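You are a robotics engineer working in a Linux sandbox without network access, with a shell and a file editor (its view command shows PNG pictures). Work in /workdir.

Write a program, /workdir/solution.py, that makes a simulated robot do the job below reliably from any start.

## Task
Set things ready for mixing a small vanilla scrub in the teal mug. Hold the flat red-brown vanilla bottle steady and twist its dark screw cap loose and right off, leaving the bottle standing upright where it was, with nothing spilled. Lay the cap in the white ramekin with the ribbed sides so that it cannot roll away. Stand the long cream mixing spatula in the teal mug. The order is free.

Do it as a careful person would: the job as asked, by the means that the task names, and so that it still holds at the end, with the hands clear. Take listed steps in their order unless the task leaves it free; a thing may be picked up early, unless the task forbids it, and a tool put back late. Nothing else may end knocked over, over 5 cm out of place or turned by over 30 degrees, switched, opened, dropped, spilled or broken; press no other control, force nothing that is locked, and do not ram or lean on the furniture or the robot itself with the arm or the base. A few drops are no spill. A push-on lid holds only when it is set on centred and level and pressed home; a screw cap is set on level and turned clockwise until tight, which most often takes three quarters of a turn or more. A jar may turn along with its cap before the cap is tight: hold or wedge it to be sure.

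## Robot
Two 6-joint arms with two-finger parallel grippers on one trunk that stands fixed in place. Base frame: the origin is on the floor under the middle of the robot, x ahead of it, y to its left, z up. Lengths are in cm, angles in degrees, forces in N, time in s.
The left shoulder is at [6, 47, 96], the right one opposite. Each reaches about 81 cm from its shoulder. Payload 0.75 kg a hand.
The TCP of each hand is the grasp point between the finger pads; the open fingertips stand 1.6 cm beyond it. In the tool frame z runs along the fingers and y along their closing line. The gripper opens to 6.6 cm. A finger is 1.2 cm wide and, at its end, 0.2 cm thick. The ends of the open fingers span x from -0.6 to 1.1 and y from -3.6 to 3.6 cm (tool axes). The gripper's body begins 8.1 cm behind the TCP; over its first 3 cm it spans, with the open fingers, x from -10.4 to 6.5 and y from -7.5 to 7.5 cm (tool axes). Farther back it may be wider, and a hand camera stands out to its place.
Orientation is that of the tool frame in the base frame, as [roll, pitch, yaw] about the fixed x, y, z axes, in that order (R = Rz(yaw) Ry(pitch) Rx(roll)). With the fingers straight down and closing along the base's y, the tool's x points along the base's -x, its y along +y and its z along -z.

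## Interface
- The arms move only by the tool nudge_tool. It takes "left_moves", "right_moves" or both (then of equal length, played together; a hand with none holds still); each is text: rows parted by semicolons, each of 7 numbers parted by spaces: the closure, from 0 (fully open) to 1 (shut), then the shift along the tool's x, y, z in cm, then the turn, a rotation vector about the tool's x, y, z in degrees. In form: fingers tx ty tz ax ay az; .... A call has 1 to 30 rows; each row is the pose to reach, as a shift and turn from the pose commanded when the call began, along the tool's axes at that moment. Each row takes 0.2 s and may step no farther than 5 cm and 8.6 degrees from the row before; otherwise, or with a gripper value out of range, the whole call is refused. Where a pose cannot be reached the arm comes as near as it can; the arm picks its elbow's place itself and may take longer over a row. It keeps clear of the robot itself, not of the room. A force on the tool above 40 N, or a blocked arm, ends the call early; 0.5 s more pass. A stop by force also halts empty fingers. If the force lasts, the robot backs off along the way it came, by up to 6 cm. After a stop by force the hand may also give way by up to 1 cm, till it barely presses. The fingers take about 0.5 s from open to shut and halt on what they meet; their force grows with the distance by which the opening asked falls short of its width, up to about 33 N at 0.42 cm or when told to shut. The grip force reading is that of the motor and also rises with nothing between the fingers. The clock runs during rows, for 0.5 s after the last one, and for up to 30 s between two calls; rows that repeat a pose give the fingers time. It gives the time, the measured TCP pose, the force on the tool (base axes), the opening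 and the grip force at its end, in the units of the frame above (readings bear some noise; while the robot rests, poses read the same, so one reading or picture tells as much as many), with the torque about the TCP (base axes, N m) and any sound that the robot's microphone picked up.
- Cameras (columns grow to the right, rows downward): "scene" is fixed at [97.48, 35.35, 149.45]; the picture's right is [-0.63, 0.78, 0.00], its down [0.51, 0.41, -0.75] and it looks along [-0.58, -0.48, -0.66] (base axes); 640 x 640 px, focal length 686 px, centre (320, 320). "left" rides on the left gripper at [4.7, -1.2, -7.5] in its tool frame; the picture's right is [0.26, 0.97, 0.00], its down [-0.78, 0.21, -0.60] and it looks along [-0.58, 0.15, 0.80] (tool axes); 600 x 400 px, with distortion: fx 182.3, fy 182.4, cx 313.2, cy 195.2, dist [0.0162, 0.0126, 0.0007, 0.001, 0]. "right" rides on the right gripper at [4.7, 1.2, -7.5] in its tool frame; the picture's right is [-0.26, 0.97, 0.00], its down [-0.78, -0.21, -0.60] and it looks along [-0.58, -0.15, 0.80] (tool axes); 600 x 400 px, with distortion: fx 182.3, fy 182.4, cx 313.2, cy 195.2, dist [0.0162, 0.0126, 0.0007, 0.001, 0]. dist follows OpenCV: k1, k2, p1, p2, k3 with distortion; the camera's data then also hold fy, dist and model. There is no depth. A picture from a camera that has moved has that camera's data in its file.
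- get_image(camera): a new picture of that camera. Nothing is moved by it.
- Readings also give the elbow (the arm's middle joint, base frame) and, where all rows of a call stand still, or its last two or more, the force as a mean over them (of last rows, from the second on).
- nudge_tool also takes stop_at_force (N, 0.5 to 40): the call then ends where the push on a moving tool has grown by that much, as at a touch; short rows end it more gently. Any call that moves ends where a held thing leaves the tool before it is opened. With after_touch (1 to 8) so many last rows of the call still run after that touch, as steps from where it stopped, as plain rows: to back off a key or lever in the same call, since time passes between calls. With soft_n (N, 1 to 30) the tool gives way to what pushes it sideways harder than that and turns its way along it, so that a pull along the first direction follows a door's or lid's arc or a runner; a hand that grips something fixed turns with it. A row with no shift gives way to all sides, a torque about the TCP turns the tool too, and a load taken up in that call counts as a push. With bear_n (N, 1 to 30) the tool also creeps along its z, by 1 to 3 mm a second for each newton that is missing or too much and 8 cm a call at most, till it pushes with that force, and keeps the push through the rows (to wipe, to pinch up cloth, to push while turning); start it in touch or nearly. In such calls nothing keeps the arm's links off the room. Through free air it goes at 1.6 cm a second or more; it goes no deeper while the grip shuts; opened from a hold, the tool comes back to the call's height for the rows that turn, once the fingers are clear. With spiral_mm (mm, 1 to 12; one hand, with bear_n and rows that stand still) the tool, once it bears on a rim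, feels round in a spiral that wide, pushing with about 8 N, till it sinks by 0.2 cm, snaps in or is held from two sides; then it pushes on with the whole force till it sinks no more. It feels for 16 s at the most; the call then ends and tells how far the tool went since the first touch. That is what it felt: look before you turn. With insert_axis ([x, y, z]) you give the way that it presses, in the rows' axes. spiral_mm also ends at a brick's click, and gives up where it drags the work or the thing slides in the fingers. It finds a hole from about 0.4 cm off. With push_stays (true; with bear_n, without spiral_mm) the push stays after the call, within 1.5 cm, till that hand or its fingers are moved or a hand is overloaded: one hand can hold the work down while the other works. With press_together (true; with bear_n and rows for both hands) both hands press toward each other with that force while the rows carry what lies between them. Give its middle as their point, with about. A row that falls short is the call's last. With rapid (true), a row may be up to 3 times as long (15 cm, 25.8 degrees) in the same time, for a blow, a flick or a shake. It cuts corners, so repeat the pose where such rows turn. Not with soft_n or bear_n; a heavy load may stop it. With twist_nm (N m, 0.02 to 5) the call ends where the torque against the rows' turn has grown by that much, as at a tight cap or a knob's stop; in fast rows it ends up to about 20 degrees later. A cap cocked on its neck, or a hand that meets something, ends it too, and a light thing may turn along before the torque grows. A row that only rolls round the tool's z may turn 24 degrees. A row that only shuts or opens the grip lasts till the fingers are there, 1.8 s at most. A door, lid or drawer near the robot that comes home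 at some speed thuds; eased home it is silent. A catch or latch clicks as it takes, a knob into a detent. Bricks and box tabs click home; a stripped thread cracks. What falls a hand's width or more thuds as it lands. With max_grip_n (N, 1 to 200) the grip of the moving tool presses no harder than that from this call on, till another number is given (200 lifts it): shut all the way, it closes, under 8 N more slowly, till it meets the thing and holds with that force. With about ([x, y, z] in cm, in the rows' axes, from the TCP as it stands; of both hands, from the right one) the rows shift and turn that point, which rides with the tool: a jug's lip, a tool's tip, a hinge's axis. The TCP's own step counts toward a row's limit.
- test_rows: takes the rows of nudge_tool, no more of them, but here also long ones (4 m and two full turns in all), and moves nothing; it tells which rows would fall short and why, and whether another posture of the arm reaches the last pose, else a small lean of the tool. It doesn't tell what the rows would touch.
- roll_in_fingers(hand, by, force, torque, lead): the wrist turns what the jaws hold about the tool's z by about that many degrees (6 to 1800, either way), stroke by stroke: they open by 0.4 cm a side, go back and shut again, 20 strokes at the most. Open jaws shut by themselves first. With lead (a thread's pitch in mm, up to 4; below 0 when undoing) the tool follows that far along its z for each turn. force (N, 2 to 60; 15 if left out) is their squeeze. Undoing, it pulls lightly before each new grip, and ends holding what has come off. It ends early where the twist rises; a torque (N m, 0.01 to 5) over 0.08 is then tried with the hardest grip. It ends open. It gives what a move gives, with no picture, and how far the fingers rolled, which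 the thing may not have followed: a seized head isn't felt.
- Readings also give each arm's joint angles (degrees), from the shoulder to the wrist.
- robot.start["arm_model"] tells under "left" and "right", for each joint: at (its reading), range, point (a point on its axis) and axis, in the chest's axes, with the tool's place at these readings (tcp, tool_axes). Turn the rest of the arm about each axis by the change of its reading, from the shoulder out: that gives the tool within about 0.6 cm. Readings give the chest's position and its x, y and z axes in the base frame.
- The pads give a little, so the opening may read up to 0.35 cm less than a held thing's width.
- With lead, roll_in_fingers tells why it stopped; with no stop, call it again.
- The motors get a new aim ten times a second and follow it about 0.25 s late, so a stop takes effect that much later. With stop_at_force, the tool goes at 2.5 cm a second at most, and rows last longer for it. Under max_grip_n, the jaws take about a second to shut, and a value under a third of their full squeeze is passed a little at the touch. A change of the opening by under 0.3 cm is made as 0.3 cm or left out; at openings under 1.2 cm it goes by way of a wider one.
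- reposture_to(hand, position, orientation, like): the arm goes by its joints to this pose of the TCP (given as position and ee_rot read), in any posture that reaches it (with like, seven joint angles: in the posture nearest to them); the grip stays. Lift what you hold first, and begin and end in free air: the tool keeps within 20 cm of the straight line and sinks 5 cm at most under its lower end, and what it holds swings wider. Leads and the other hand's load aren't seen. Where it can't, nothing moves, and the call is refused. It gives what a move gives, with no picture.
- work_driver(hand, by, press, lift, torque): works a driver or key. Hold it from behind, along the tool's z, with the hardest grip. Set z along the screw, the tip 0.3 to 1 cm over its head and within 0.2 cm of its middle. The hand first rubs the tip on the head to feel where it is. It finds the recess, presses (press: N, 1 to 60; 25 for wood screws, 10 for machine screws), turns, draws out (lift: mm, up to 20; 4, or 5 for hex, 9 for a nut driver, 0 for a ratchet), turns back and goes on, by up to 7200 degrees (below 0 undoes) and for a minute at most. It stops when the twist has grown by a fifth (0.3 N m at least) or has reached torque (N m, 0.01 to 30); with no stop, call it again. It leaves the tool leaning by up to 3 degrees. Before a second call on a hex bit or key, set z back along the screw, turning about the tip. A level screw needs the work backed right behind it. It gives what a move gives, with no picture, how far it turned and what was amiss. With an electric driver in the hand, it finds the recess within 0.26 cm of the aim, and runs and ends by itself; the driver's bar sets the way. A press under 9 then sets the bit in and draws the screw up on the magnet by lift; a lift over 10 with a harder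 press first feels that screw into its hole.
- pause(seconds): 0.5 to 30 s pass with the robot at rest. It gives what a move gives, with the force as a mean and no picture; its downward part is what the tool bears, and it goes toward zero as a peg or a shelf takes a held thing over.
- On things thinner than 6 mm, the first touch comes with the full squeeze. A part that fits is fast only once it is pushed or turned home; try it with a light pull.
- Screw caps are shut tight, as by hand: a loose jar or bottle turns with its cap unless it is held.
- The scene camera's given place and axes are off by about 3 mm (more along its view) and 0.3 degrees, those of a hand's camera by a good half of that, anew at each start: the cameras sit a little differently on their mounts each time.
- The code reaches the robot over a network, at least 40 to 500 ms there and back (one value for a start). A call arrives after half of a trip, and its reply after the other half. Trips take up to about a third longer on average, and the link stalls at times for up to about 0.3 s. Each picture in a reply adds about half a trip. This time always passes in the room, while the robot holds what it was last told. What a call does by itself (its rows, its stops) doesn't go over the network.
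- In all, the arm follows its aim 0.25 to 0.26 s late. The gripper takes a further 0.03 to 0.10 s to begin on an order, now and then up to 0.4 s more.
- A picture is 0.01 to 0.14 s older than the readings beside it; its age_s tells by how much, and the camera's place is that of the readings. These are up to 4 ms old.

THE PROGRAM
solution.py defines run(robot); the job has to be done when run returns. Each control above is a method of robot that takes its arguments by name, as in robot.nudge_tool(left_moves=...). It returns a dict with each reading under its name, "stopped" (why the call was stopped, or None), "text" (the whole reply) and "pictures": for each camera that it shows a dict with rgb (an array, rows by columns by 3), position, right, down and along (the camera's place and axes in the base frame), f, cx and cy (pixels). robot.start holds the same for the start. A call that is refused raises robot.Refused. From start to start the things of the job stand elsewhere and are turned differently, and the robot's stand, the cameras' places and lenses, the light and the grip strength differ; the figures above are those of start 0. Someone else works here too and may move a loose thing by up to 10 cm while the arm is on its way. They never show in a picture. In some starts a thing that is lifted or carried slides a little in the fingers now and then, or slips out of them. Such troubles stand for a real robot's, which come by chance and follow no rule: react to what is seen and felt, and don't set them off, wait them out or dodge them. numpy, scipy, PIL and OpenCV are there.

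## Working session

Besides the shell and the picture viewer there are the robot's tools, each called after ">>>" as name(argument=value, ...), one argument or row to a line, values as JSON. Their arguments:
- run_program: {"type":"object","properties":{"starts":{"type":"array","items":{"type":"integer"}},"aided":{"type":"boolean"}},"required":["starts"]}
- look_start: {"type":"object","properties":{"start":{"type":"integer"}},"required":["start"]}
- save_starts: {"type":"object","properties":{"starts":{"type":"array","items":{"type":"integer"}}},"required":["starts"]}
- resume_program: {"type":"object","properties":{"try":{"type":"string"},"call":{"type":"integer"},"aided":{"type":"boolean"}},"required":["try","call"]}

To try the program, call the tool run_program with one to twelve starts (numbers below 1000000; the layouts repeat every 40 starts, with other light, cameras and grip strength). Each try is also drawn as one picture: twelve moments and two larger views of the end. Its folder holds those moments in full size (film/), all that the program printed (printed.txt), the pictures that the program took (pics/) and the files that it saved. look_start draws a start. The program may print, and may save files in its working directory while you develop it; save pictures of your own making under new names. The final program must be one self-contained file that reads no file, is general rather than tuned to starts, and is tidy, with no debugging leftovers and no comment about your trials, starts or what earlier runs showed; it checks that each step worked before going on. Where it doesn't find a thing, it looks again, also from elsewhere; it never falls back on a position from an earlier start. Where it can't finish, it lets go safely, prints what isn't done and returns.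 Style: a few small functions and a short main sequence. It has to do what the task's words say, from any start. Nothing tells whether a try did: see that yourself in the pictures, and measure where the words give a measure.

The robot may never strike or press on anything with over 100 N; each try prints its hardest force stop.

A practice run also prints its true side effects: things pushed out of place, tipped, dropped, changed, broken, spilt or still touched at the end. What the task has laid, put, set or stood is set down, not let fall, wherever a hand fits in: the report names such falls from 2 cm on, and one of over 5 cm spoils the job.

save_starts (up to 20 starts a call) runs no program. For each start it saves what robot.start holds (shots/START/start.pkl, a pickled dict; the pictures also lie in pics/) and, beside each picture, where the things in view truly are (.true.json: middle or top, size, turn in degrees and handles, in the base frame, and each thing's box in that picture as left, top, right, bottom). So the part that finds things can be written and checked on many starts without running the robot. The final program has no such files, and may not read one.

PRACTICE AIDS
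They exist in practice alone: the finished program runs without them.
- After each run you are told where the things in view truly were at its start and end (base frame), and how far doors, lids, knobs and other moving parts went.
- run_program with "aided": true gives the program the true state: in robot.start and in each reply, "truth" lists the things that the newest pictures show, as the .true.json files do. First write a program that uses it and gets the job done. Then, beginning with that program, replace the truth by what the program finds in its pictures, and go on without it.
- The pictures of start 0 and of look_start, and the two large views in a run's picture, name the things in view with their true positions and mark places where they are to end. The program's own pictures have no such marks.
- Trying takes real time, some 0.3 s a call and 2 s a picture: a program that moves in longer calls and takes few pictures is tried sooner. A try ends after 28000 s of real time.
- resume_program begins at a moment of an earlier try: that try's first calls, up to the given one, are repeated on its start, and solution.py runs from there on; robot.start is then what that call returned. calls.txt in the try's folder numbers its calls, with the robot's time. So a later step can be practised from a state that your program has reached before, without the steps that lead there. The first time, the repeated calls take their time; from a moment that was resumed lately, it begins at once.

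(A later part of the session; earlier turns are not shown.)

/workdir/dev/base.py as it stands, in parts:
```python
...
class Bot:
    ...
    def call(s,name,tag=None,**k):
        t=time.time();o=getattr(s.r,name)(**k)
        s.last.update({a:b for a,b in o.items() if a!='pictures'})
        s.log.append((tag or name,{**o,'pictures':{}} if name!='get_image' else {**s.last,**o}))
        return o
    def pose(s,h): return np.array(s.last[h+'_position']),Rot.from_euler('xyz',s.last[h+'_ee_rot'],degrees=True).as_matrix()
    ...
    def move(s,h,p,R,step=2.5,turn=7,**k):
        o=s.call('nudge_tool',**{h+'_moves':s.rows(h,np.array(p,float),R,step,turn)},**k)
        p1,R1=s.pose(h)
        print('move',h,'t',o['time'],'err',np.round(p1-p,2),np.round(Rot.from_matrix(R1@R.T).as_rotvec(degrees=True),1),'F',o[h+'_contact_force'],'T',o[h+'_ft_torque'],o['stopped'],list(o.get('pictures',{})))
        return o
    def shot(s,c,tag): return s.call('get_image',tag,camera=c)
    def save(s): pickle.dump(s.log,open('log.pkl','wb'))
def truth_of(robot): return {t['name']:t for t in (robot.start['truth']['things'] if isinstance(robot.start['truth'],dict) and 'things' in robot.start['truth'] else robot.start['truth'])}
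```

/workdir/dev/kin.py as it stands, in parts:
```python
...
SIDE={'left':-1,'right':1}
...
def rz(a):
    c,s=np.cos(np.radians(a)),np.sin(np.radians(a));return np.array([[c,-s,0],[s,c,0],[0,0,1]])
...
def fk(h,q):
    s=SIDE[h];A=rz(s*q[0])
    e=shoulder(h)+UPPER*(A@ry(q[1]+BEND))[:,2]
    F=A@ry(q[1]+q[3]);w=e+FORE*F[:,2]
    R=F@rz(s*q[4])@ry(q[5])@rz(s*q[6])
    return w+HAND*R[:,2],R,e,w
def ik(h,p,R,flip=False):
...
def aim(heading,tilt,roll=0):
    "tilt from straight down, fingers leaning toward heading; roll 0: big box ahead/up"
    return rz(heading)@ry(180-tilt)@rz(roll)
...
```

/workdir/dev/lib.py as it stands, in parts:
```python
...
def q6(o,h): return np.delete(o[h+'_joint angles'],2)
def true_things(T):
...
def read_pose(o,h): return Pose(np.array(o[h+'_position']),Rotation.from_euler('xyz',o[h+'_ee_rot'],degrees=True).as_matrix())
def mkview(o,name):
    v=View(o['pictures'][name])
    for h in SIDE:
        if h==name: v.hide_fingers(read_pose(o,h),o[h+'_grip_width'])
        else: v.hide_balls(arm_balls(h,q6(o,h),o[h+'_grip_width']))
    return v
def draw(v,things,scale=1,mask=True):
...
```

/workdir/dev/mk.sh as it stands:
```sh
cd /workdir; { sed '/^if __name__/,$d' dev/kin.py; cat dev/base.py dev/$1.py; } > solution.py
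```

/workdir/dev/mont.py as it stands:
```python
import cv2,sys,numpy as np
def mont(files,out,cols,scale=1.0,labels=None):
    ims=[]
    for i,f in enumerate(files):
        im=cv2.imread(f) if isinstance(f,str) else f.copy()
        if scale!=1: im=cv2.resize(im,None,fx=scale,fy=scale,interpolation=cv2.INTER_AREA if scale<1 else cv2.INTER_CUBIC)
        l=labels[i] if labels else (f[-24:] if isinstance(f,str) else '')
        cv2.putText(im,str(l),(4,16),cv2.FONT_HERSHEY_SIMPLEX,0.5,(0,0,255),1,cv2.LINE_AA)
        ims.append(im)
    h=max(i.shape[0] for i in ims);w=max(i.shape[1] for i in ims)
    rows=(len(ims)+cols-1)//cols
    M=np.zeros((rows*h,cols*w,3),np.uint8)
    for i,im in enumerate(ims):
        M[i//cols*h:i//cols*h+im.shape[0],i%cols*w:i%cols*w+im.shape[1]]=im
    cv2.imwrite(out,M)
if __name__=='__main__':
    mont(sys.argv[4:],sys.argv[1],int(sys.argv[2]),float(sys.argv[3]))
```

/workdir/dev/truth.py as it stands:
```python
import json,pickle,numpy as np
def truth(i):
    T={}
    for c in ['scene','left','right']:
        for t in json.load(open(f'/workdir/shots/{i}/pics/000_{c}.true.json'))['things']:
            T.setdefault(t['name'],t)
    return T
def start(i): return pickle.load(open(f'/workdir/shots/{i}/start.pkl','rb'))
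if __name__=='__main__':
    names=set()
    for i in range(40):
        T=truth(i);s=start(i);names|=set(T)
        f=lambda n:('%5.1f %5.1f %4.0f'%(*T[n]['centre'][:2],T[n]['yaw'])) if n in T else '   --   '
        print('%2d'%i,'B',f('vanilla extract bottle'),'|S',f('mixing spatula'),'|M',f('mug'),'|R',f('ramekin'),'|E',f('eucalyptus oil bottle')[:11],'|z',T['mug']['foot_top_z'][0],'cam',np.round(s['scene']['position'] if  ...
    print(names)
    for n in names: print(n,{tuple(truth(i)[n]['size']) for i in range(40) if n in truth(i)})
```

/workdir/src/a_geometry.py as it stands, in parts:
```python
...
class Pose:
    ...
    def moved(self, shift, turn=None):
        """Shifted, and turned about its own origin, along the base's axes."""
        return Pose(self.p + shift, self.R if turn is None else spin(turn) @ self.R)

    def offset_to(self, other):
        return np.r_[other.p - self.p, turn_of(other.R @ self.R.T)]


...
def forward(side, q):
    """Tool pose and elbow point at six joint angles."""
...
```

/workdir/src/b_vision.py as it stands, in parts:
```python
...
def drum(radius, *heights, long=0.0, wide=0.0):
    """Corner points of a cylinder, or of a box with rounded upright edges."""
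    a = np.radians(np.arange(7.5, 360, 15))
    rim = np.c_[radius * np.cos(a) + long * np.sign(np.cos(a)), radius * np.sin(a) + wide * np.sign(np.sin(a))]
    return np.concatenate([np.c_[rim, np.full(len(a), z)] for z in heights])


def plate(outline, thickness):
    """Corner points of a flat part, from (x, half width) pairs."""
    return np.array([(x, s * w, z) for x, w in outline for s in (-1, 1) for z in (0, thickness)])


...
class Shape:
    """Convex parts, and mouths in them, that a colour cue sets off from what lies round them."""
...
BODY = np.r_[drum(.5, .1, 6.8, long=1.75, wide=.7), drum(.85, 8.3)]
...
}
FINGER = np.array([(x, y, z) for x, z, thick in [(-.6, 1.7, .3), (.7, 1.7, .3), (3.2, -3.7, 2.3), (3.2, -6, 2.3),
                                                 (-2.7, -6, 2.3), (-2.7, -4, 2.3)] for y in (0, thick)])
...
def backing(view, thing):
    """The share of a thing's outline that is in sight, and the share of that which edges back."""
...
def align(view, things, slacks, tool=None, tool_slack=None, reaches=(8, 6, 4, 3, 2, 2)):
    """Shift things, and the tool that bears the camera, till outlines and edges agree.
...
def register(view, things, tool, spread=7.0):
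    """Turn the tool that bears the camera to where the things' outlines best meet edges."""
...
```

```bash
cd /workdir; python3 - <<'E'
s=open('src/b_vision.py').read()
a=s.index('BODY = ');b=s.index('FINGER = ')
s=s[:a]+'''BODY = np.r_[drum(.8, .05, 6.8, long=1.5, wide=.4), drum(.95, 7.9)]
SHAPES = {
    "capped": Shape("dark", [BODY, drum(.95, 7.9, 9.0), drum(1.17, 9.05, 10.42)]),
    "bottle": Shape("dark", [BODY, drum(.95, 7.9, 10.2)]),
    "cap": Shape("dark", [drum(1.17, .05, 1.42)]),
    "mug": Shape("teal", [np.r_[drum(3.83, .55, 9.6), drum(3.45, .05)]], (drum(3.75, 9.5),)),
    "ramekin": Shape("light", [], (drum(4.07, 4.5),)),
    "spatula": Shape("cream", [plate([(-8.68, .5), (-8.45, .71), (2.9, .43)], .35),
                               plate([(2.9, .5), (4.6, 1.03), (8.3, 1.03), (8.73, .7)], .2)]),
}
'''+s[b:]
open('src/b_vision.py','w').write(s)
E
cat > dev/t3.py <<'E'
from lib import *
L=pickle.load(open(sys.argv[1]+'/log.pkl','rb'));ims=[];lab=[]
for tag,o in L:
    for h in o['pictures']:
        if h=='scene': continue
        v=mkview(o,h);T=true_things(L[0][1]['truth']);r=read_pose(o,h);th=list(T.values())
        tool=register(v,th,r)
        tool=align(v,th,[np.array([.05,.05,0,0,0,.5])]*4,tool,np.array([1,1,1,3,3,3.]))
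        d=r.offset_to(tool);B=[backing(v,t) for t in th]
        if sum(a*b>.3 for a,b in B)>=2: print('%-8s'%tag,h[0],'dp',d[:3],'dr',d[3:].round(1),'tool',(r.R.T@d[3:]).round(1),'q',q6(o,h).round(0),' '.join('%.1f/%.1f'%b for b in B))
        if tag in sys.argv[2:]: ims.append(draw(v,th));lab.append(tag)
if ims: mont(ims,'/workdir/dev/z.png',3,1,lab)
E
cat > dev/e2.py <<'E'
def run(robot):
    b=Bot(robot);T=truth_of(robot);c=np.array(T['vanilla cap']['centre']);yaw=T['vanilla extract bottle']['yaw']
    try:
        for h in ['left','right']:
            s=SIDE[h];p0,R0=b.pose(h)
            if h=='left': q,Q=b.pose('right');b.move('right',(28,-28,108),Q)
            L=[((46,-6*s,108),0,0,0),((46,-6*s,108),45*s,0,0),((46,-6*s,108),45*s,0,80*s),((46,-6*s,108),45*s,0,160*s),((46,-6*s,108),45*s,0,-80*s),((46,-6*s,108),45*s,0,-160*s),((42,-2*s,100),45*s,0,0),((40,-2*s,95),45*s,0,0),((40,-2*s,95),45*s,20,0),((35,-5*s,92),45*s,30,0)]
            for k,(p,hd,tl,ro) in enumerate(L):
                R=aim(hd,tl,ro);q=ik(h,np.array(p,float),R)
                if q is None: print('no ik',k);continue
                o=b.call('reposture_to',hand=h,position=list(map(float,p)),orientation=Rot.from_matrix(R).as_euler('xyz',degrees=True).tolist(),like=q.tolist())
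                print('repost',o['time'],np.round(np.array(o[h+'_joint angles'])-q,1),np.round(b.pose(h)[0]-p,2),o[h+'_contact_force'],o['stopped'])
                b.shot(h,f'{h}{k}')
            for k,(hd,back,z) in enumerate([(15*s,6,97),(15*s,4,93),(75*s,4,93),(75*s,6,97),(45*s,4,93)]):
                R=aim(hd,58,180);p=np.r_[c[:2]-back*rz(hd)[:2,0],z]
                qs=[q for q in(ik(h,p,R),ik(h,p,R,True)) if q is not None and abs(q[4])<170 and abs(q[6])<170]
                if not qs: print('no ik',hd);continue
                q=min(qs,key=lambda q:abs(q[4])+abs(q[6]))
                try: o=b.call('reposture_to',hand=h,position=list(map(float,p)),orientation=Rot.from_matrix(R).as_euler('xyz',degrees=True).tolist(),like=q.tolist())
                except robot.Refused as e: print('refused',e);continue
                print('repost',o['time'],q.round(0),np.round(np.array(o[h+'_joint angles'])-q,1),np.round(b.pose(h)[0]-p,2),o[h+'_contact_force'],o['stopped'])
                b.shot(h,f'{h}h{k}')
            b.call('reposture_to',hand=h,position=[28,-28*s,108],orientation=[180,0,180],like=[41,-12,0,99,0,93,41])
    finally: b.save()
E
sh dev/mk.sh e2; cd dev; python3 t3.py ../runs/003_start1
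```

```text
start    r dp [-0.04  0.06  0.44] dr [-1.   0.  -3.5] tool [0.9 0.1 3.5] q [54. 28. 53.  0. 99. 54.] 0.3/0.6 1.0/0.4 0.7/0.9 0.3/0.9
start    l dp [0.47 1.24 1.33] dr [ 0.5  4.2 -3.5] tool [-0.5  4.2  3.6] q [50.  8. 74.  0. 99. 50.] 0.0/0.0 0.0/0.0 1.0/0.5 1.0/1.0
left0    l dp [0.71 0.58 0.2 ] dr [ 1.9  4.4 -3.2] tool [-0.2  4.8  3.2] q [49. 34. 50.  0. 95. 29.] 1.0/0.6 0.1/0.8 1.0/0.7 1.0/1.0
left1    l dp [ 0.25  0.69 -0.1 ] dr [ 2.4  2.9 -2.6] tool [1.  3.8 2.4] q [50. 30. 63. -1. 72.  5.] 1.0/0.6 1.0/0.4 0.0/0.0 0.4/1.0
left2    l dp [ 0.32  0.79 -0.55] dr [ 4.   0.8 -1. ] tool [-0.9  3.4  2.3] q [ 51.  15.  97. -11.  23.  14.] 0.5/0.8 1.0/0.5 0.0/0.0 0.0/0.0
left7    l dp [0.54 0.71 0.1 ] dr [ 1.4  3.9 -3.3] tool [-2.4  3.4  3.3] q [47. 38. 48. -0. 94. 62.] 0.9/0.5 0.2/0.3 1.0/0.9 1.0/1.0
left8    l dp [0.71 0.83 0.07] dr [ 1.6  4.3 -3.5] tool [-4.6 -0.4  3.5] q [ 47.  39.  48.   0.  94. 122.] 1.0/0.8 0.0/0.0 1.0/0.8 0.9/1.0
right0   r dp [-0.16 -0.05  0.42] dr [-0.8 -0.2 -3.6] tool [0.9 0.1 3.6] q [49. 34. 50.  0. 95. 29.] 0.3/0.6 1.0/0.4 0.9/0.9 0.0/0.0
right1   r dp [-0.02 -0.1   0.3 ] dr [-0.4  0.8 -3.3] tool [0.6 0.9 3.3] q [50. 30. 64. -1. 72.  5.] 1.0/0.8 0.8/0.4 0.9/0.9 0.2/0.9
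right2   r dp [-0.12 -0.16  0.08] dr [ 0.8  1.9 -2.2] tool [0.2 0.8 2.9] q [ 51.  15.  97. -11.  23.  14.] 0.7/0.9 0.8/0.4 0.0/0.0 1.0/0.7
```

>>> run_program(
  starts=[1,14,7],
  aided=true,
)

```text
start 1: the program ran to its end; ended at 48 s after 35 calls; force stops 0; side effects: none; picture: runs/004_start1/film.png
truly, at the start (base frame, cm): vanilla extract bottle middle [45.2, 3.2, 81.1], turned -81.0 degrees; vanilla cap middle [45.2, 3.2, 85.8], turned -81.0 degrees; table ramekin top [34.5, 13.2, 76.8], turned -156.0 degrees; mixing spatula middle [47.5, 18.1, 76.2], turned 132.0 degrees; mug middle [50.5, -9.1, 80.7], turned 164.0 degrees; lid middle [48.8, 24.1, 83.4], turned -25.0 degrees; ramekin middle [34.5, 13.2, 78.3], turned -156.0 degrees; eucalyptus oil bottle middle [48.8, 24.1, 80.0], turned -25.0 degrees; gift jar lid middle [60.5, 18.1, 81.1], turned -45.0 degrees; gift jar lid middle [57.6, 31.5, 81.1], turned -5.0 degrees; small gift jar middle [60.5, 18.1, 78.8], turned -45.0 degrees; small gift jar middle [57.6, 31.5, 78.8], turned -5.0 degrees
truly, at the end (base frame, cm): vanilla extract bottle middle [45.2, 3.2, 81.1], turned -81.0 degrees; vanilla cap middle [45.2, 3.2, 85.8], turned -81.0 degrees; table ramekin top [34.5, 13.2, 76.8], turned -156.0 degrees; mixing spatula middle [47.5, 18.1, 76.2], turned 132.0 degrees; mug middle [50.5, -9.1, 80.7], turned 164.0 degrees; lid middle [48.8, 24.1, 83.4], turned -25.0 degrees; ramekin middle [34.5, 13.2, 78.3], turned -156.0 degrees; eucalyptus oil bottle middle [48.8, 24.1, 80.0], turned -25.0 degrees; gift jar lid middle [57.6, 31.5, 81.1], turned -5.0 degrees; small gift jar middle [57.6, 31.5, 78.8], turned -5.0 degrees; gift jar lid middle [60.5, 18.1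, 81.1], turned -45.0 degrees; small gift jar middle [60.5, 18.1, 78.8], turned -45.0 degrees
move right t 2.6 err [0.2  0.26 0.04] [ 0.3 -0.1 -0. ] F [9.6, 10.4, 6.5] T [0.2, -0.34, -0.04] None []
no ik 0
no ik 1
no ik 2
no ik 3
no ik 4
no ik 5
no ik 6
repost 4.3 [-0.1  0.3  0.   1.1  0.  -0.2 -0. ] [-0.07  0.25 -0.74] [-19.2, 26.9, -7.2] None
repost 6.1 [-0.2  3.2  0.  -0.7  0.3  0.9 -0.3] [ 0.    0.18 -2.77] [15.7, -19.7, 0.4] None
repost 7.7 [-0.1  2.8  0.  -0.6 -0.1  0.9 -0. ] [-0.02  0.23 -2.18] [10.1, -14.4, -4.2] None
repost 10.0 [ 66.  19.   0. 101. -73.  43. -79.] [-0.2  1.   0.  -0.1  0.1 -0.3  0.7] [ 0.07  0.01 -0.85] [3.9, -5.0, 2.8] None
repost 11.2 [ 64.  25.   0. 100. -80.  40. -73.] [0.2 0.2 0.  0.8 0.3 0.3 0.2] [-0.37  0.4  -0.63] [-6.7, 12.4, 3.0] None
repost 15.5 [ 35.  23.   0. 104.  86.  33.  71.] [ 0.1  0.2  0.   0.6 -1.   0.3  0.3] [-0.51  0.19 -0.7 ] [-11.6, 7.7, 2.0] None
repost 16.7 [ 33.  16.   0. 105.  78.  35.  80.] [ 0.   2.7  0.  -0.4  0.  -0.1 -0.3] [ 0.07 -0.11 -2.2 ] [14.7, -11.0, -6.1] None
repost 22.2 [  50.   18.    0.  112. -151.    9.  -26.] [-0.   1.3  0.  -0.1  0.8  0.3 -0.5] [ 0.07  0.13 -1.15] [5.6, -6.3, -1.2] None
no ik 0
no ik 1
no ik 2
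no ik 3
no ik 4
no ik 5
no ik 6
repost 28.3 [-0.1  0.5  0.   0.7  0.  -0.   0.3] [-0.04 -0.24 -0.81] [-20.8, -27.5, -7.6] None
repost 30.1 [-0.1  3.   0.  -0.6  0.1  0.8 -0.2] [ 0.   -0.14 -2.57] [15.9, 20.6, 0.7] None
repost 31.7 [-0.1  2.6  0.  -0.5 -0.2  0.7  0.3] [-0.02 -0.24 -2.08] [10.8, 15.3, -2.6] None
repost 34.1 [ 69.  29.   0.  84. -67.  48. -87.] [-0.1  0.3  0.   0.8  0.7 -0.2  0.1] [-0.09 -0.36 -0.97] [-5.3, -17.4, 0.0] None
repost 35.3 [ 67.  35.   0.  83. -71.  45. -82.] [ 0.3  0.3  0.   0.8  0.4  0.4 -0. ] [-0.37 -0.36 -0.93] [-7.5, -17.2, 2.5] None
repost 39.3 [42. 29.  0. 93. 81. 28. 81.] [ 0.1  2.7  0.  -0.2  0.   0.2 -0.6] [-0.25 -0.01 -2.59] [13.1, 12.7, -6.0] None
repost 40.5 [40. 22.  0. 95. 73. 30. 89.] [ 0.1  2.7  0.  -0.4  0.4 -0.  -0.6] [ 0.04  0.17 -2.4 ] [13.2, 11.9, -5.2] None
repost 45.0 [  55.   25.    0.   99. -103.    9.  -72.] [-0.1  0.4  0.  -0.1 -0.6  0.2  0.9] [ 0.2  -0.13 -0.25] [1.9, 1.3, 2.7] None

start 14: the program ran to its end; ended at 53 s after 35 calls; force stops 0; side effects: none; picture: runs/004_start14/film.png
truly, at the start (base frame, cm): vanilla extract bottle middle [42.2, 4.2, 81.1], turned -103.0 degrees; vanilla cap middle [42.2, 4.2, 85.8], turned -103.0 degrees; table ramekin top [33.1, 12.7, 76.8], turned 33.0 degrees; mixing spatula middle [51.0, 10.1, 76.2], turned 119.0 degrees; mug middle [58.8, -13.8, 80.7], turned -59.0 degrees; ramekin middle [33.1, 12.7, 78.3], turned 33.0 degrees; lid middle [48.8, 24.1, 83.4], turned -25.0 degrees; eucalyptus oil bottle middle [48.8, 24.1, 80.0], turned -25.0 degrees; gift jar lid middle [60.5, 18.1, 81.1], turned -45.0 degrees; gift jar lid middle [57.6, 31.5, 81.1], turned -5.0 degrees; small gift jar middle [60.5, 18.1, 78.8], turned -45.0 degrees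; small gift jar middle [57.6, 31.5, 78.8], turned -5.0 degrees; lid middle [71.8, 13.1, 83.4], turned -60.0 degrees
truly, at the end (base frame, cm): vanilla extract bottle middle [42.2, 4.2, 81.1], turned -103.0 degrees; vanilla cap middle [42.2, 4.2, 85.8], turned -103.0 degrees; table ramekin top [33.1, 12.7, 76.8], turned 33.0 degrees; mixing spatula middle [51.0, 10.1, 76.2], turned 119.0 degrees; mug middle [58.8, -13.8, 80.7], turned -59.0 degrees; lid middle [48.8, 24.1, 83.4], turned -25.0 degrees; ramekin middle [33.1, 12.7, 78.3], turned 33.0 degrees; eucalyptus oil bottle middle [48.8, 24.1, 80.0], turned -25.0 degrees; gift jar lid middle [57.6, 31.5, 81.1], turned -5.0 degrees; small gift jar middle [57.6, 31.5, 78.8], turned -5.0 degrees; gift jar lid middle [60.5, 18.1, 81.1], turned -45.0 degrees; small gift jar middle [60.5, 18.1, 78.8], turned -45.0 degrees
move right t 2.5 err [ 0.15  0.27 -0.05] [-0.   0.2 -0.1] F [10.0, 9.3, 4.3] T [0.35, -0.29, -0.02] None []
no ik 0
no ik 1
no ik 2
no ik 3
no ik 4
no ik 5
no ik 6
repost 4.2 [-0.1  0.6  0.   0.5  0.   0.1  0.3] [ 0.    0.27 -0.8 ] [-18.7, 25.5, -7.8] None
repost 6.3 [-0.2  2.7  0.  -0.   0.2  0.3 -0.2] [ 0.01  0.25 -2.64] [15.2, -18.8, 1.1] None
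repost 8.2 [-0.1  2.6  0.  -0.6 -0.1  0.9 -0.1] [ 0.    0.27 -2.05] [10.3, -13.8, -2.2] None
repost 10.7 [ 69.  16.   0. 106. -74.  46. -76.] [-0.1  2.2  0.  -0.2  0.4 -0.2  0.2] [ 0.01 -0.01 -1.95] [7.7, -14.7, -4.2] None
repost 12.1 [ 67.  22.   0. 105. -81.  43. -68.] [ 0.2  0.2  0.   0.6  0.4  0.2 -0.3] [-0.31  0.29 -0.58] [-6.1, 9.7, 1.8] None
repost 16.8 [ 36.  18.   0. 111.  91.  32.  66.] [ 0.1  0.4  0.   0.5 -0.6  0.2 -0. ] [-0.48  0.16 -0.78] [-10.5, 7.7, 3.7] None
repost 18.3 [ 34.  11.   0. 113.  81.  34.  76.] [ 0.1  2.4  0.  -0.4 -0.1  0.1 -0.2] [ 0.04 -0.13 -1.81] [10.2, -9.5, -5.6] None
repost 24.1 [  53.   14.    0.  118. -147.   12.  -29.] [-0.1  0.3  0.  -0.2  1.6 -0.3 -1.1] [ 0.13  0.15 -0.22] [-0.7, 1.3, 3.0] None
no ik 0
no ik 1
no ik 2
no ik 3
no ik 4
no ik 5
no ik 6
repost 30.5 [-0.   0.5  0.   0.8 -0.2 -0.1  0.2] [-0.02 -0.24 -0.79] [-20.0, -26.0, -6.7] None
repost 32.5 [-0.1  2.8  0.  -0.   0.   0.2 -0.2] [-0.04 -0.2  -2.75] [14.5, 19.5, 0.7] None
repost 34.4 [-0.2  2.6  0.  -0.4  0.2  0.7 -0.3] [-0.05 -0.28 -2.11] [10.3, 15.3, -2.6] None
repost 37.1 [ 73.  29.   0.  84. -67.  51. -85.] [-0.3  0.1  0.   0.9  0.4 -0.6  0.3] [-0.05 -0.36 -0.86] [-4.9, -18.0, 0.8] None
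repost 38.6 [ 71.  34.   0.  83. -70.  48. -80.] [ 0.   0.1  0.   1.1  0.4 -0.  -0. ] [-0.26 -0.46 -0.8 ] [-6.4, -16.1, 2.6] None
repost 42.9 [45. 26.  0. 97. 85. 25. 78.] [ 0.2  2.6  0.   0.  -0.2 -0.1 -0.3] [-0.3  -0.1  -2.69] [12.7, 12.6, -7.3] None
repost 44.4 [44. 20.  0. 99. 76. 27. 88.] [ 0.1  2.7  0.  -0.3  0.4  0.  -0.7] [ 0.02  0.14 -2.44] [10.6, 11.5, -6.6] None
repost 49.1 [  60.   24.    0.  101. -101.   13.  -71.] [-0.   0.3  0.  -0.1  1.1  0.1 -0.6] [ 0.07 -0.1  -0.24] [-1.3, -0.9, 3.6] None

start 7: the program ran to its end; ended at 55 s after 35 calls; force stops 0; side effects: none; picture: runs/004_start7/film.png
truly, at the start (base frame, cm): vanilla extract bottle middle [45.1, 5.5, 81.1], turned -92.0 degrees; vanilla cap middle [45.1, 5.5, 85.8], turned -92.0 degrees; table ramekin top [35.3, -0.1, 76.8], turned -166.0 degrees; mixing spatula middle [51.8, 14.0, 76.2], turned 140.0 degrees; mug middle [59.2, -8.5, 80.7], turned 45.0 degrees; lid middle [48.8, 24.0, 83.4], turned -25.0 degrees; ramekin middle [35.3, -0.1, 78.3], turned -166.0 degrees; eucalyptus oil bottle middle [48.8, 24.0, 80.0], turned -25.0 degrees; gift jar lid middle [60.5, 18.0, 81.1], turned -45.0 degrees; gift jar lid middle [57.6, 31.5, 81.1], turned -5.0 degrees; small gift jar middle [60.5, 18.0, 78.8], turned -45.0 degrees; small gift jar middle [57.6, 31.5, 78.8], turned -5.0 degrees; lid middle [71.8, 13.1, 83.4], turned -60.0 degrees
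truly, at the end (base frame, cm): vanilla extract bottle middle [45.1, 5.5, 81.1], turned -92.0 degrees; vanilla cap middle [45.1, 5.5, 85.8], turned -92.0 degrees; table ramekin top [35.3, -0.1, 76.8], turned -166.0 degrees; mixing spatula middle [51.8, 14.0, 76.2], turned 140.0 degrees; mug middle [59.2, -8.5, 80.7], turned 45.0 degrees; lid middle [48.8, 24.0, 83.4], turned -25.0 degrees; eucalyptus oil bottle middle [48.8, 24.0, 80.0], turned -25.0 degrees; gift jar lid middle [57.6, 31.5, 81.1], turned -5.0 degrees; ramekin middle [35.3, -0.1, 78.3], turned -166.0 degrees; small gift jar middle [57.6, 31.5, 78.8], turned -5.0 degrees; gift jar lid middle [60.5, 18.0, 81.1], turned -45.0 degrees; small gift jar middle [60.5, 18.0, 78.8], turned -45.0 degrees
move right t 2.7 err [ 0.26  0.21 -0.14] [ 0.1  0.1 -0.1] F [10.8, 10.4, 5.6] T [0.15, -0.33, 0.0] None []
no ik 0
no ik 1
no ik 2
no ik 3
no ik 4
no ik 5
no ik 6
repost 4.5 [-0.1  0.8  0.   0.3  0.1  0.3  0.3] [-0.04  0.25 -0.87] [-20.7, 27.4, -7.6] None
repost 6.7 [-0.1  3.   0.  -0.6  0.1  0.8 -0.1] [-0.01  0.13 -2.58] [14.9, -19.8, 0.4] None
repost 8.7 [-0.1  2.6  0.  -0.6  0.1  0.8  0.1] [-0.06  0.21 -2.03] [9.3, -14.8, -1.3] None
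repost 11.4 [ 65.  16.   0. 106. -76.  42. -77.] [-0.1  2.2  0.  -0.1  0.5 -0.2  0.1] [ 0.02  0.05 -1.99] [6.9, -15.4, -4.1] None
repost 13.0 [ 62.  22.   0. 105. -83.  39. -69.] [ 0.1  0.1  0.   0.8  0.5  0.  -0.4] [-0.34  0.41 -0.73] [-7.8, 11.4, 2.8] None
repost 17.7 [ 32.  21.   0. 107.  86.  35.  68.] [ 0.1  0.4  0.   0.8 -0.2  0.2 -0.4] [-0.51  0.16 -0.81] [-11.9, 7.0, 2.5] None
repost 19.4 [ 30.  14.   0. 108.  78.  38.  77.] [ 0.1  2.3  0.  -0.1  0.4 -0.3 -0.6] [ 0.07 -0.1  -1.86] [11.8, -8.4, -4.8] None
repost 25.5 [  48.   15.    0.  116. -166.   10.  -12.] [-0.1  1.   0.  -0.1 -0.7  0.2  0.8] [ 0.05  0.01 -0.84] [4.4, -6.8, 0.3] None
no ik 0
no ik 1
no ik 2
no ik 3
no ik 4
no ik 5
no ik 6
repost 32.5 [-0.2  0.6  0.   0.6  0.   0.1  0.1] [-0.03 -0.3  -0.89] [-21.2, -27.8, -7.5] None
repost 34.7 [-0.1  3.1  0.  -0.8  0.   0.9 -0.3] [ 0.02 -0.11 -2.61] [16.0, 21.1, 0.7] None
repost 36.7 [-0.2  2.6  0.  -0.5  0.3  0.5 -0.3] [ 0.03 -0.22 -2.05] [11.5, 15.4, -2.4] None
repost 39.7 [ 70.  33.   0.  77. -65.  50. -90.] [-0.1  0.4  0.   0.8  0.3 -0.2  0.4] [-0.09 -0.36 -1.04] [-6.7, -19.6, -0.2] None
repost 41.2 [ 68.  38.   0.  76. -68.  47. -86.] [ 0.1  0.4  0.   0.8  0.5  0.4 -0.3] [-0.34 -0.33 -1.03] [-7.9, -18.2, 2.8] None
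repost 45.5 [44. 31.  0. 89. 78. 27. 86.] [ 0.1  2.6  0.  -0.1 -0.1  0.  -0.5] [-0.23 -0.1  -2.77] [15.3, 14.0, -6.5] None
repost 47.0 [42. 25.  0. 91. 70. 29. 93.] [ 0.2  2.7  0.  -0.3  0.2 -0.5 -0.3] [ 0.05  0.19 -2.5 ] [12.4, 13.3, -5.6] None
repost 51.6 [ 57.  28.   0.  94. -88.  10. -85.] [-0.2  0.4  0.  -0.1 -0.5 -0.1  0.7] [ 0.17 -0.09 -0.26] [0.4, 2.8, 3.1] None
```

```bash
cd /workdir/dev; cat > t4.py <<'E'
from lib import *
from scipy.optimize import least_squares
ims=[];lab=[]
for runs in [['003_start1','004_start1'],['004_start14'],['004_start7']]:
  D={h:[] for h in SIDE}
  for rn in runs:
    L=pickle.load(open(f'/workdir/runs/{rn}/log.pkl','rb'))
    for tag,o in L:
      for h in o['pictures']:
        if h=='scene': continue
        v=mkview(o,h);T=true_things(L[0][1]['truth']);r=read_pose(o,h);th=list(T.values())
        tool=register(v,th,r)
        tool=align(v,th,[np.array([.05,.05,0,0,0,.5])]*4,tool,np.array([1,1,1,3,3,3.]))
        B=[backing(v,t) for t in th]
        if sum(a*b>.25 for a,b in B)>=2 and sum(a*b for a,b in B)>1.1: D[h].append((tag,q6(o,h),tool))
        if rn=='004_start14' and tag in('left7','left9','lefth0','lefth1','righth2','righth4'): ims.append(draw(v,th));lab.append(tag)
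  for h in SIDE:
    f=lambda x:np.concatenate([forward(h,q+x)[0].offset_to(t)/[.2,.2,.2,.6,.6,.6] for _,q,t in D[h]])
    s=least_squares(f,np.zeros(6),loss='soft_l1');print(runs[0],h,'dq',s.x.round(1),'n',len(D[h]),'med abs res',np.median(abs(s.fun.reshape(-1,6)),0)*[.2,.2,.2,.6,.6,.6])
    if rn=='004_start14':
      for tag,q,t in D[h]: print('   ',tag,q.round(0),'raw',forward(h,q)[0].offset_to(t).round(1),'res',forward(h,q+s.x)[0].offset_to(t).round(1))
mont(ims,'z.png',3,1,lab)
E
python3 t4.py
```

```text
003_start1 left dq [-1.4  1.  -1.9  1.5  4.  -4.3] n 11 med abs res [0.26 0.3  0.26 0.56 1.03 0.19]
003_start1 right dq [ 0.  -0.5  0.3 -0.3  0.4  3.5] n 13 med abs res [0.08 0.13 0.07 0.57 0.17 0.07]
004_start14 left dq [-0.   0.1 -0.4  0.3  0.5  4. ] n 9 med abs res [0.13 0.05 0.1  0.21 0.19 0.13]
    start [51. 13. 76.  0. 91. 51.] raw [ 0.7  0.6  1.5 -0.6  3.1  3.7] res [ 0.8  0.6  1.4 -0.8  2.7 -0.4]
    left7 [53. 50. 34.  0. 98.  8.] raw [-0.1  0.1  0.   0.   0.5  4. ] res [ 0.1  0.  -0.1 -0.1  0.1 -0. ]
    left8 [54. 32. 70. -3. 60. 10.] raw [ 0.   0.   0.1 -0.8  1.5  3.9] res [ 0.1  0.   0.  -0.   0.2 -0.1]
    left9 [ 58.  20.  99. -12.  35.  21.] raw [ 0.1 -0.   0.1 -1.2  1.9  3.9] res [0.1 0.  0.1 0.  0.3 0. ]
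    lefth0 [ 69.  18. 106. -74.  45. -75.] raw [-0.  -0.1 -0.1 -3.6  0.8  3. ] res [-0.1 -0.1 -0.2 -0.3  0.1  0.1]
    lefth1 [ 67.  22. 106. -80.  43. -69.] raw [ 0.  -0.   0.  -3.8  0.8  3.1] res [-0.1 -0.1 -0.1 -0.3  0.1  0.2]
    lefth2 [ 36.  18. 112.  91.  32.  66.] raw [-0.1 -0.1  0.1 -1.8  3.3  1.8] res [-0.2  0.1 -0.1 -0.3 -0.2 -0.1]
    lefth3 [ 34.  14. 112.  81.  34.  76.] raw [-0.1 -0.1  0.2 -1.6  3.3  1.8] res [-0.1  0.  -0.1 -0.2 -0.2 -0.2]
    lefth4 [  52.   14.  118. -145.   12.  -30.] raw [ 0.2 -0.2  0.3 -3.2  1.8  2.8] res [-0.  -0.1  0.  -0.2 -0.2  0.1]
004_start14 right dq [ 0.1  0.9 -1.   0.   0.5  0.6] n 9 med abs res [0.1  0.2  0.07 0.25 0.06 0.16]
    start [53. 21. 65. -0. 95. 53.] raw [ 0.5 -0.  -0.3  0.   0.6 -0.3] res [ 0.4 -0.3 -0.2  0.3  0.4  0.2]
    right7 [53. 50. 34. -0. 98.  8.] raw [-0.   0.3 -0.3 -0.3  0.  -0.6] res [-0.   0.2 -0.  -0.1 -0.2 -0.1]
    right8 [54. 33. 70. -4. 60. 10.] raw [ 0.1  0.5 -0.3 -0.1  0.3 -0.4] res [ 0.   0.3 -0.1  0.  -0.   0.1]
    right9 [ 58.  20. 100. -11.  35.  20.] raw [ 0.1  0.5 -0.2  0.3  0.3 -0.4] res [-0.   0.2  0.   0.4 -0.   0.2]
    righth0 [ 72.  29.  85. -66.  51. -84.] raw [ 0.2 -0.1 -0.2  1.   0.3 -0.4] res [ 0.1 -0.4 -0.1  0.6  0.4  0.3]
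    righth1 [ 71.  34.  84. -70.  48. -80.] raw [ 0.2 -0.  -0.1  1.1  0.2 -0.2] res [ 0.1 -0.3  0.1  0.6  0.2  0.4]
    righth2 [45. 29. 97. 85. 25. 78.] raw [-0.   0.5 -0.2  0.5  0.6  0.4] res [-0.1  0.1 -0.1  0.  -0.1  0.3]
    righth3 [44. 22. 99. 76. 27. 87.] raw [-0.1  0.5 -0.2  0.1  0.6  0.2] res [-0.2  0.  -0.  -0.2 -0.1  0. ]
    righth4 [  60.   24.  101. -100.   13.  -71.] raw [ 0.3  0.2  0.1  0.4 -0.  -0.7] res [ 0.  -0.1  0.2 -0.  -0.  -0.1]
004_start7 left dq [ 0.2 -0.1  0.1 -0.5  0.2 -2. ] n 9 med abs res [0.05 0.09 0.05 0.07 0.41 0.15]
004_start7 right dq [-1.5 -1.4  1.5  4.4 -0.1 -1.8] n 9 med abs res [0.18 0.1  0.24 0.25 0.6  0.22]
```

View /workdir/dev/z.png

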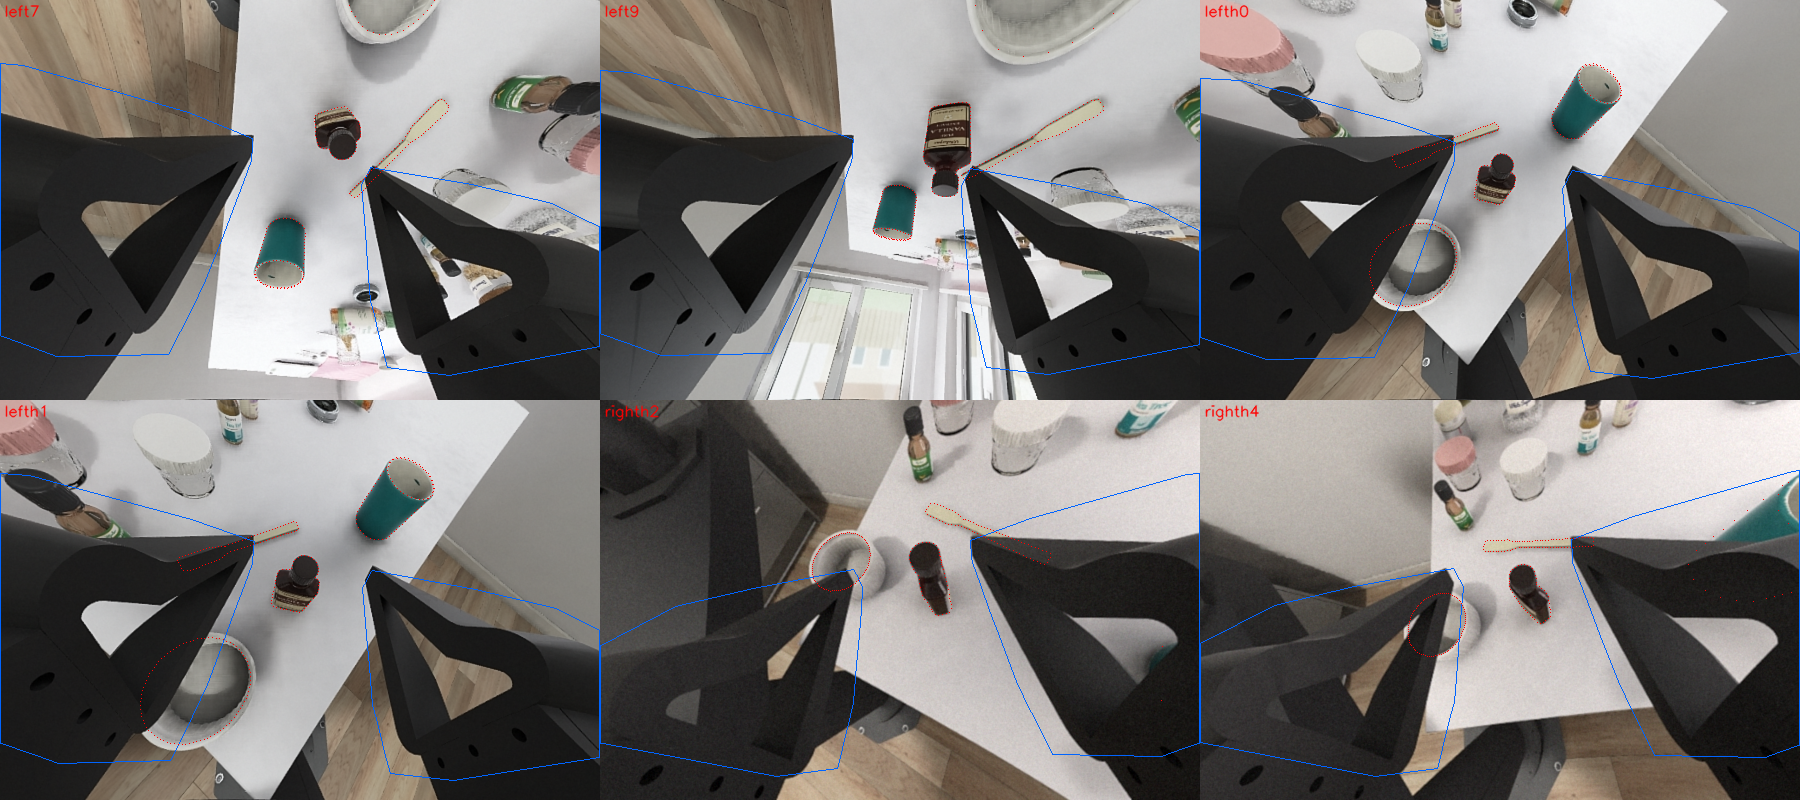

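```bash
cd /workdir/dev; cat > t5.py <<'E'
from lib import *
from scipy.optimize import least_squares
import os
if not os.path.exists('D.pkl'):
 DD={}
 for runs in [['003_start1','004_start1'],['004_start14'],['004_start7']]:
  for rn in runs:
    L=pickle.load(open(f'/workdir/runs/{rn}/log.pkl','rb'))
    for tag,o in L[1:]:
      for h in o['pictures']:
        if h=='scene': continue
        v=mkview(o,h);T=true_things(L[0][1]['truth']);r=read_pose(o,h);th=list(T.values())
        tool=register(v,th,r)
        tool=align(v,th,[np.array([.05,.05,0,0,0,.5])]*4,tool,np.array([1,1,1,3,3,3.]))
        B=[backing(v,t) for t in th]
        if sum(a*b>.25 for a,b in B)>=2 and sum(a*b for a,b in B)>1.1: DD.setdefault((runs[0],h),[]).append((tag,q6(o,h),tool.p,tool.R))
 pickle.dump(DD,open('D.pkl','wb'))
DD=pickle.load(open('D.pkl','rb'))
def m0(h,q,x): return forward(h,q+x[:6])[0]
def m1(h,q,x): return Pose(forward(h,q+np.r_[x[:3],0,0,0])[0].p,forward(h,q+x[:6])[0].R)
def m2(h,q,x): return Pose(forward(h,q)[0].p+x[6:9]/3,forward(h,q+x[:6])[0].R)
def m3(h,q,x): return Pose(forward(h,q+x[:6])[0].p,forward(h,q+x[:6]+np.r_[0,0,0,x[6:8],0])[0].R)
def m4(h,q,x):
    P=forward(h,q+x[:6])[0];F=P.R@rz(-SIDE[h]*q[5]);return P.moved(0,F@[x[6],x[7],0])
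def m5(h,q,x):
    P=forward(h,q+x[:6])[0];return P.moved(0,P.R@[x[6],x[7],0])
def m6(h,q,x):
    P=forward(h,q+x[:6])[0];return P.moved(x[6:9]/3)
for key,D in DD.items():
  h=key[1];print(key,len(D))
  for m in(m0,m1,m2,m3,m4,m5,m6):
    f=lambda x:np.concatenate([m(h,q,x).offset_to(Pose(p,R))/[.15,.15,.15,.4,.4,.4] for _,q,p,R in D]+[x/5])
    s=least_squares(f,np.zeros(9),loss='soft_l1');print('  ',m.__name__,'cost %5.1f'%s.cost,s.x.round(1))
E
python3 t5.py
```

```text
('003_start1', 'left') 9
   m0 cost  45.6 [-1.2  1.1 -1.9  1.4  3.9 -4.   0.   0.   0. ]
   m1 cost  25.4 [-0.9 -0.5  0.6  1.7  3.7 -3.8  0.   0.   0. ]
   m2 cost  22.7 [-0.7  0.   0.   1.6  3.8 -3.6  1.4  2.1  0.4]
   m3 cost  16.4 [-1.   0.2 -0.6  0.6  1.7 -3.9  1.1  2.4  0. ]
   m4 cost  19.7 [-1.1  0.2 -0.5  1.3  1.7 -3.9  0.3  2.3  0. ]
   m5 cost  38.5 [-1.2  0.6 -1.   1.7  2.8 -4.2 -1.   0.7  0. ]
   m6 cost  23.7 [-0.5  0.8 -0.2  1.5  3.1 -3.6  2.7  0.1  2.2]
('003_start1', 'right') 11
   m0 cost  20.8 [ 0.  -0.5  0.4 -0.3  0.4  3.5  0.   0.   0. ]
   m1 cost  14.7 [-0.  -0.6  0.6 -0.5  0.7  3.6  0.   0.   0. ]
   m2 cost   8.7 [ 0.2  0.3  0.3 -0.6  0.3  3.8 -0.2 -0.5  1. ]
   m3 cost  14.1 [-0.  -0.7  0.7  0.2 -0.2  3.6 -0.7  0.9  0. ]
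   m4 cost  15.4 [-0.  -0.7  0.7 -0.1 -0.2  3.4  0.3  0.8  0. ]
   m5 cost  19.8 [ 0.  -0.5  0.4 -0.2  0.4  3.5  0.3  0.1  0. ]
   m6 cost  11.0 [ 0.   0.1  0.5 -0.4  0.2  3.6  0.   0.2  2. ]
('004_start14', 'left') 8
   m0 cost   6.6 [ 0.   0.1 -0.4  0.3  0.6  4.1  0.   0.   0. ]
   m1 cost   6.7 [ 0.  -0.  -0.2  0.5  0.7  4.   0.   0.   0. ]
   m2 cost   5.3 [ 0.  -0.2 -0.2  0.5  0.7  4.  -0.  -0.2  0.3]
   m3 cost   4.6 [ 0.1  0.1 -0.3 -0.1  0.4  4.   0.6  0.3  0. ]
   m4 cost   5.0 [ 0.   0.1 -0.3  0.1  0.4  4.3  0.3  0.3  0. ]
   m5 cost   5.7 [ 0.   0.1 -0.3  0.3  0.5  4.2  0.1  0.2  0. ]
   m6 cost   5.7 [-0.   0.  -0.5  0.3  0.6  4.1 -0.2  0.  -0.5]
('004_start14', 'right') 8
   m0 cost  12.0 [ 0.1  0.9 -1.1  0.   0.5  0.7  0.   0.   0. ]
   m1 cost  15.8 [ 0.2  0.7 -0.9 -0.   0.3  0.7  0.   0.   0. ]
   m2 cost  13.3 [ 0.4 -0.1 -0.1 -0.   0.4  0.9  0.3  1.1 -0.6]
   m3 cost  10.7 [ 0.1  0.9 -1.1  0.   0.8  0.7 -0.  -0.5  0. ]
   m4 cost  10.7 [ 0.1  0.9 -1.1 -0.   0.8  0.7 -0.  -0.5  0. ]
   m5 cost  11.5 [ 0.1  0.9 -1.1  0.1  0.5  0.6  0.1 -0.1  0. ]
   m6 cost   9.7 [ 0.4 -0.3 -0.   0.   0.5  0.8  1.3  0.5 -1.5]
('004_start7', 'left') 8
   m0 cost  11.3 [ 0.2 -0.1  0.1 -0.5  0.2 -2.1  0.   0.   0. ]
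   m1 cost  14.3 [ 0.1 -0.1  0.1 -0.2  0.2 -2.3  0.   0.   0. ]
   m2 cost   9.9 [ 0.5  0.2  0.2 -0.2  0.1 -2.  -0.3 -0.2  0.2]
   m3 cost   8.8 [ 0.2 -0.1  0.1 -1.1  0.2 -2.2  0.9  0.   0. ]
   m4 cost  10.7 [ 0.2 -0.1  0.1 -0.7  0.1 -1.9  0.3  0.1  0. ]
   m5 cost  10.5 [ 0.2 -0.1  0.1 -0.4  0.2 -2.2 -0.2 -0.2  0. ]
   m6 cost   6.9 [ 0.5  0.5 -0.1 -0.5  0.1 -1.8  0.7  0.7  1.4]
('004_start7', 'right') 8
   m0 cost  64.9 [-1.5 -1.4  1.5  4.2 -0.1 -1.6  0.   0.   0. ]
   m1 cost  87.7 [-1.  -1.1  1.2  4.2 -0.1 -1.2  0.   0.   0. ]
   m2 cost  75.3 [-3.1  0.4  0.4  4.9 -0.9 -3.3  1.5 -2.5  1. ]
   m3 cost  64.2 [-1.4 -1.3  1.4  4.   0.2 -1.6  0.3 -0.4  0. ]
   m4 cost  64.1 [-1.4 -1.3  1.4  4.1  0.3 -1.5 -0.2 -0.4  0. ]
   m5 cost  61.3 [-1.4 -1.4  1.4  4.   0.1 -1.4 -0.5 -0.4  0. ]
   m6 cost  60.4 [-2.4 -1.1  1.3  4.3 -0.1 -2.4 -2.4  1.4  0.5]
```

```bash
cd /workdir; cat > dev/e3.py <<'E'
def run(robot):
    b=Bot(robot);rng=np.random.default_rng(int(abs(robot.start['left_position'][0])*100));D=[]
    try:
        for h in ['left','right']:
            s=SIDE[h]
            if h=='left': q,Q=b.pose('right');b.move('right',(28,-28,108),Q)
            for p,hd,tl,ro in [((40,-4*s,95),45*s,0,0),((32,-16*s,95),45*s,0,0),((45,0,97),15*s,58,180),((50,2*s,97),45*s,35,0)]:
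                R=aim(hd,tl,ro);p=np.array(p,float)
                q=min([q for q in(ik(h,p,R),ik(h,p,R,True)) if q is not None],key=lambda q:abs(q[4])+abs(q[6]))
                o=b.call('reposture_to',hand=h,position=list(map(float,p)),orientation=Rot.from_matrix(R).as_euler('xyz',degrees=True).tolist(),like=q.tolist())
                D.append((h,q,o));cp,cR=p,R
                for k in range(12):
                    q2=q+rng.uniform(-1,1,7)*[2,3,0,3,4,4,4] if k%3!=2 else q2+(q2-q1)*.15
                    q1=D[-1][1]
                    p2,R2,_,_=fk(h,q2);d=cR.T@(p2-cp);w=Rot.from_matrix(cR.T@R2).as_rotvec(degrees=True);n=4
                    o=b.call('nudge_tool',**{h+'_moves':';'.join(' '.join('%.3f'%v for v in [0,*d*j/n,*w*j/n]) for j in [1,2,3,4,4,4])})
                    cp,cR=p2,R2;D.append((h,q2,o))
                o=b.call('pause',seconds=2);D.append((h,q2,o))
            b.call('reposture_to',hand=h,position=[28,-28*s,108],orientation=[180,0,180],like=[41,-12,0,99,0,93,41])
    finally: pickle.dump([(h,q,{k:v for k,v in o.items() if k!='pictures'}) for h,q,o in D],open('fr.pkl','wb'))
E
sh dev/mk.sh e3
```

```text
(no output)
```

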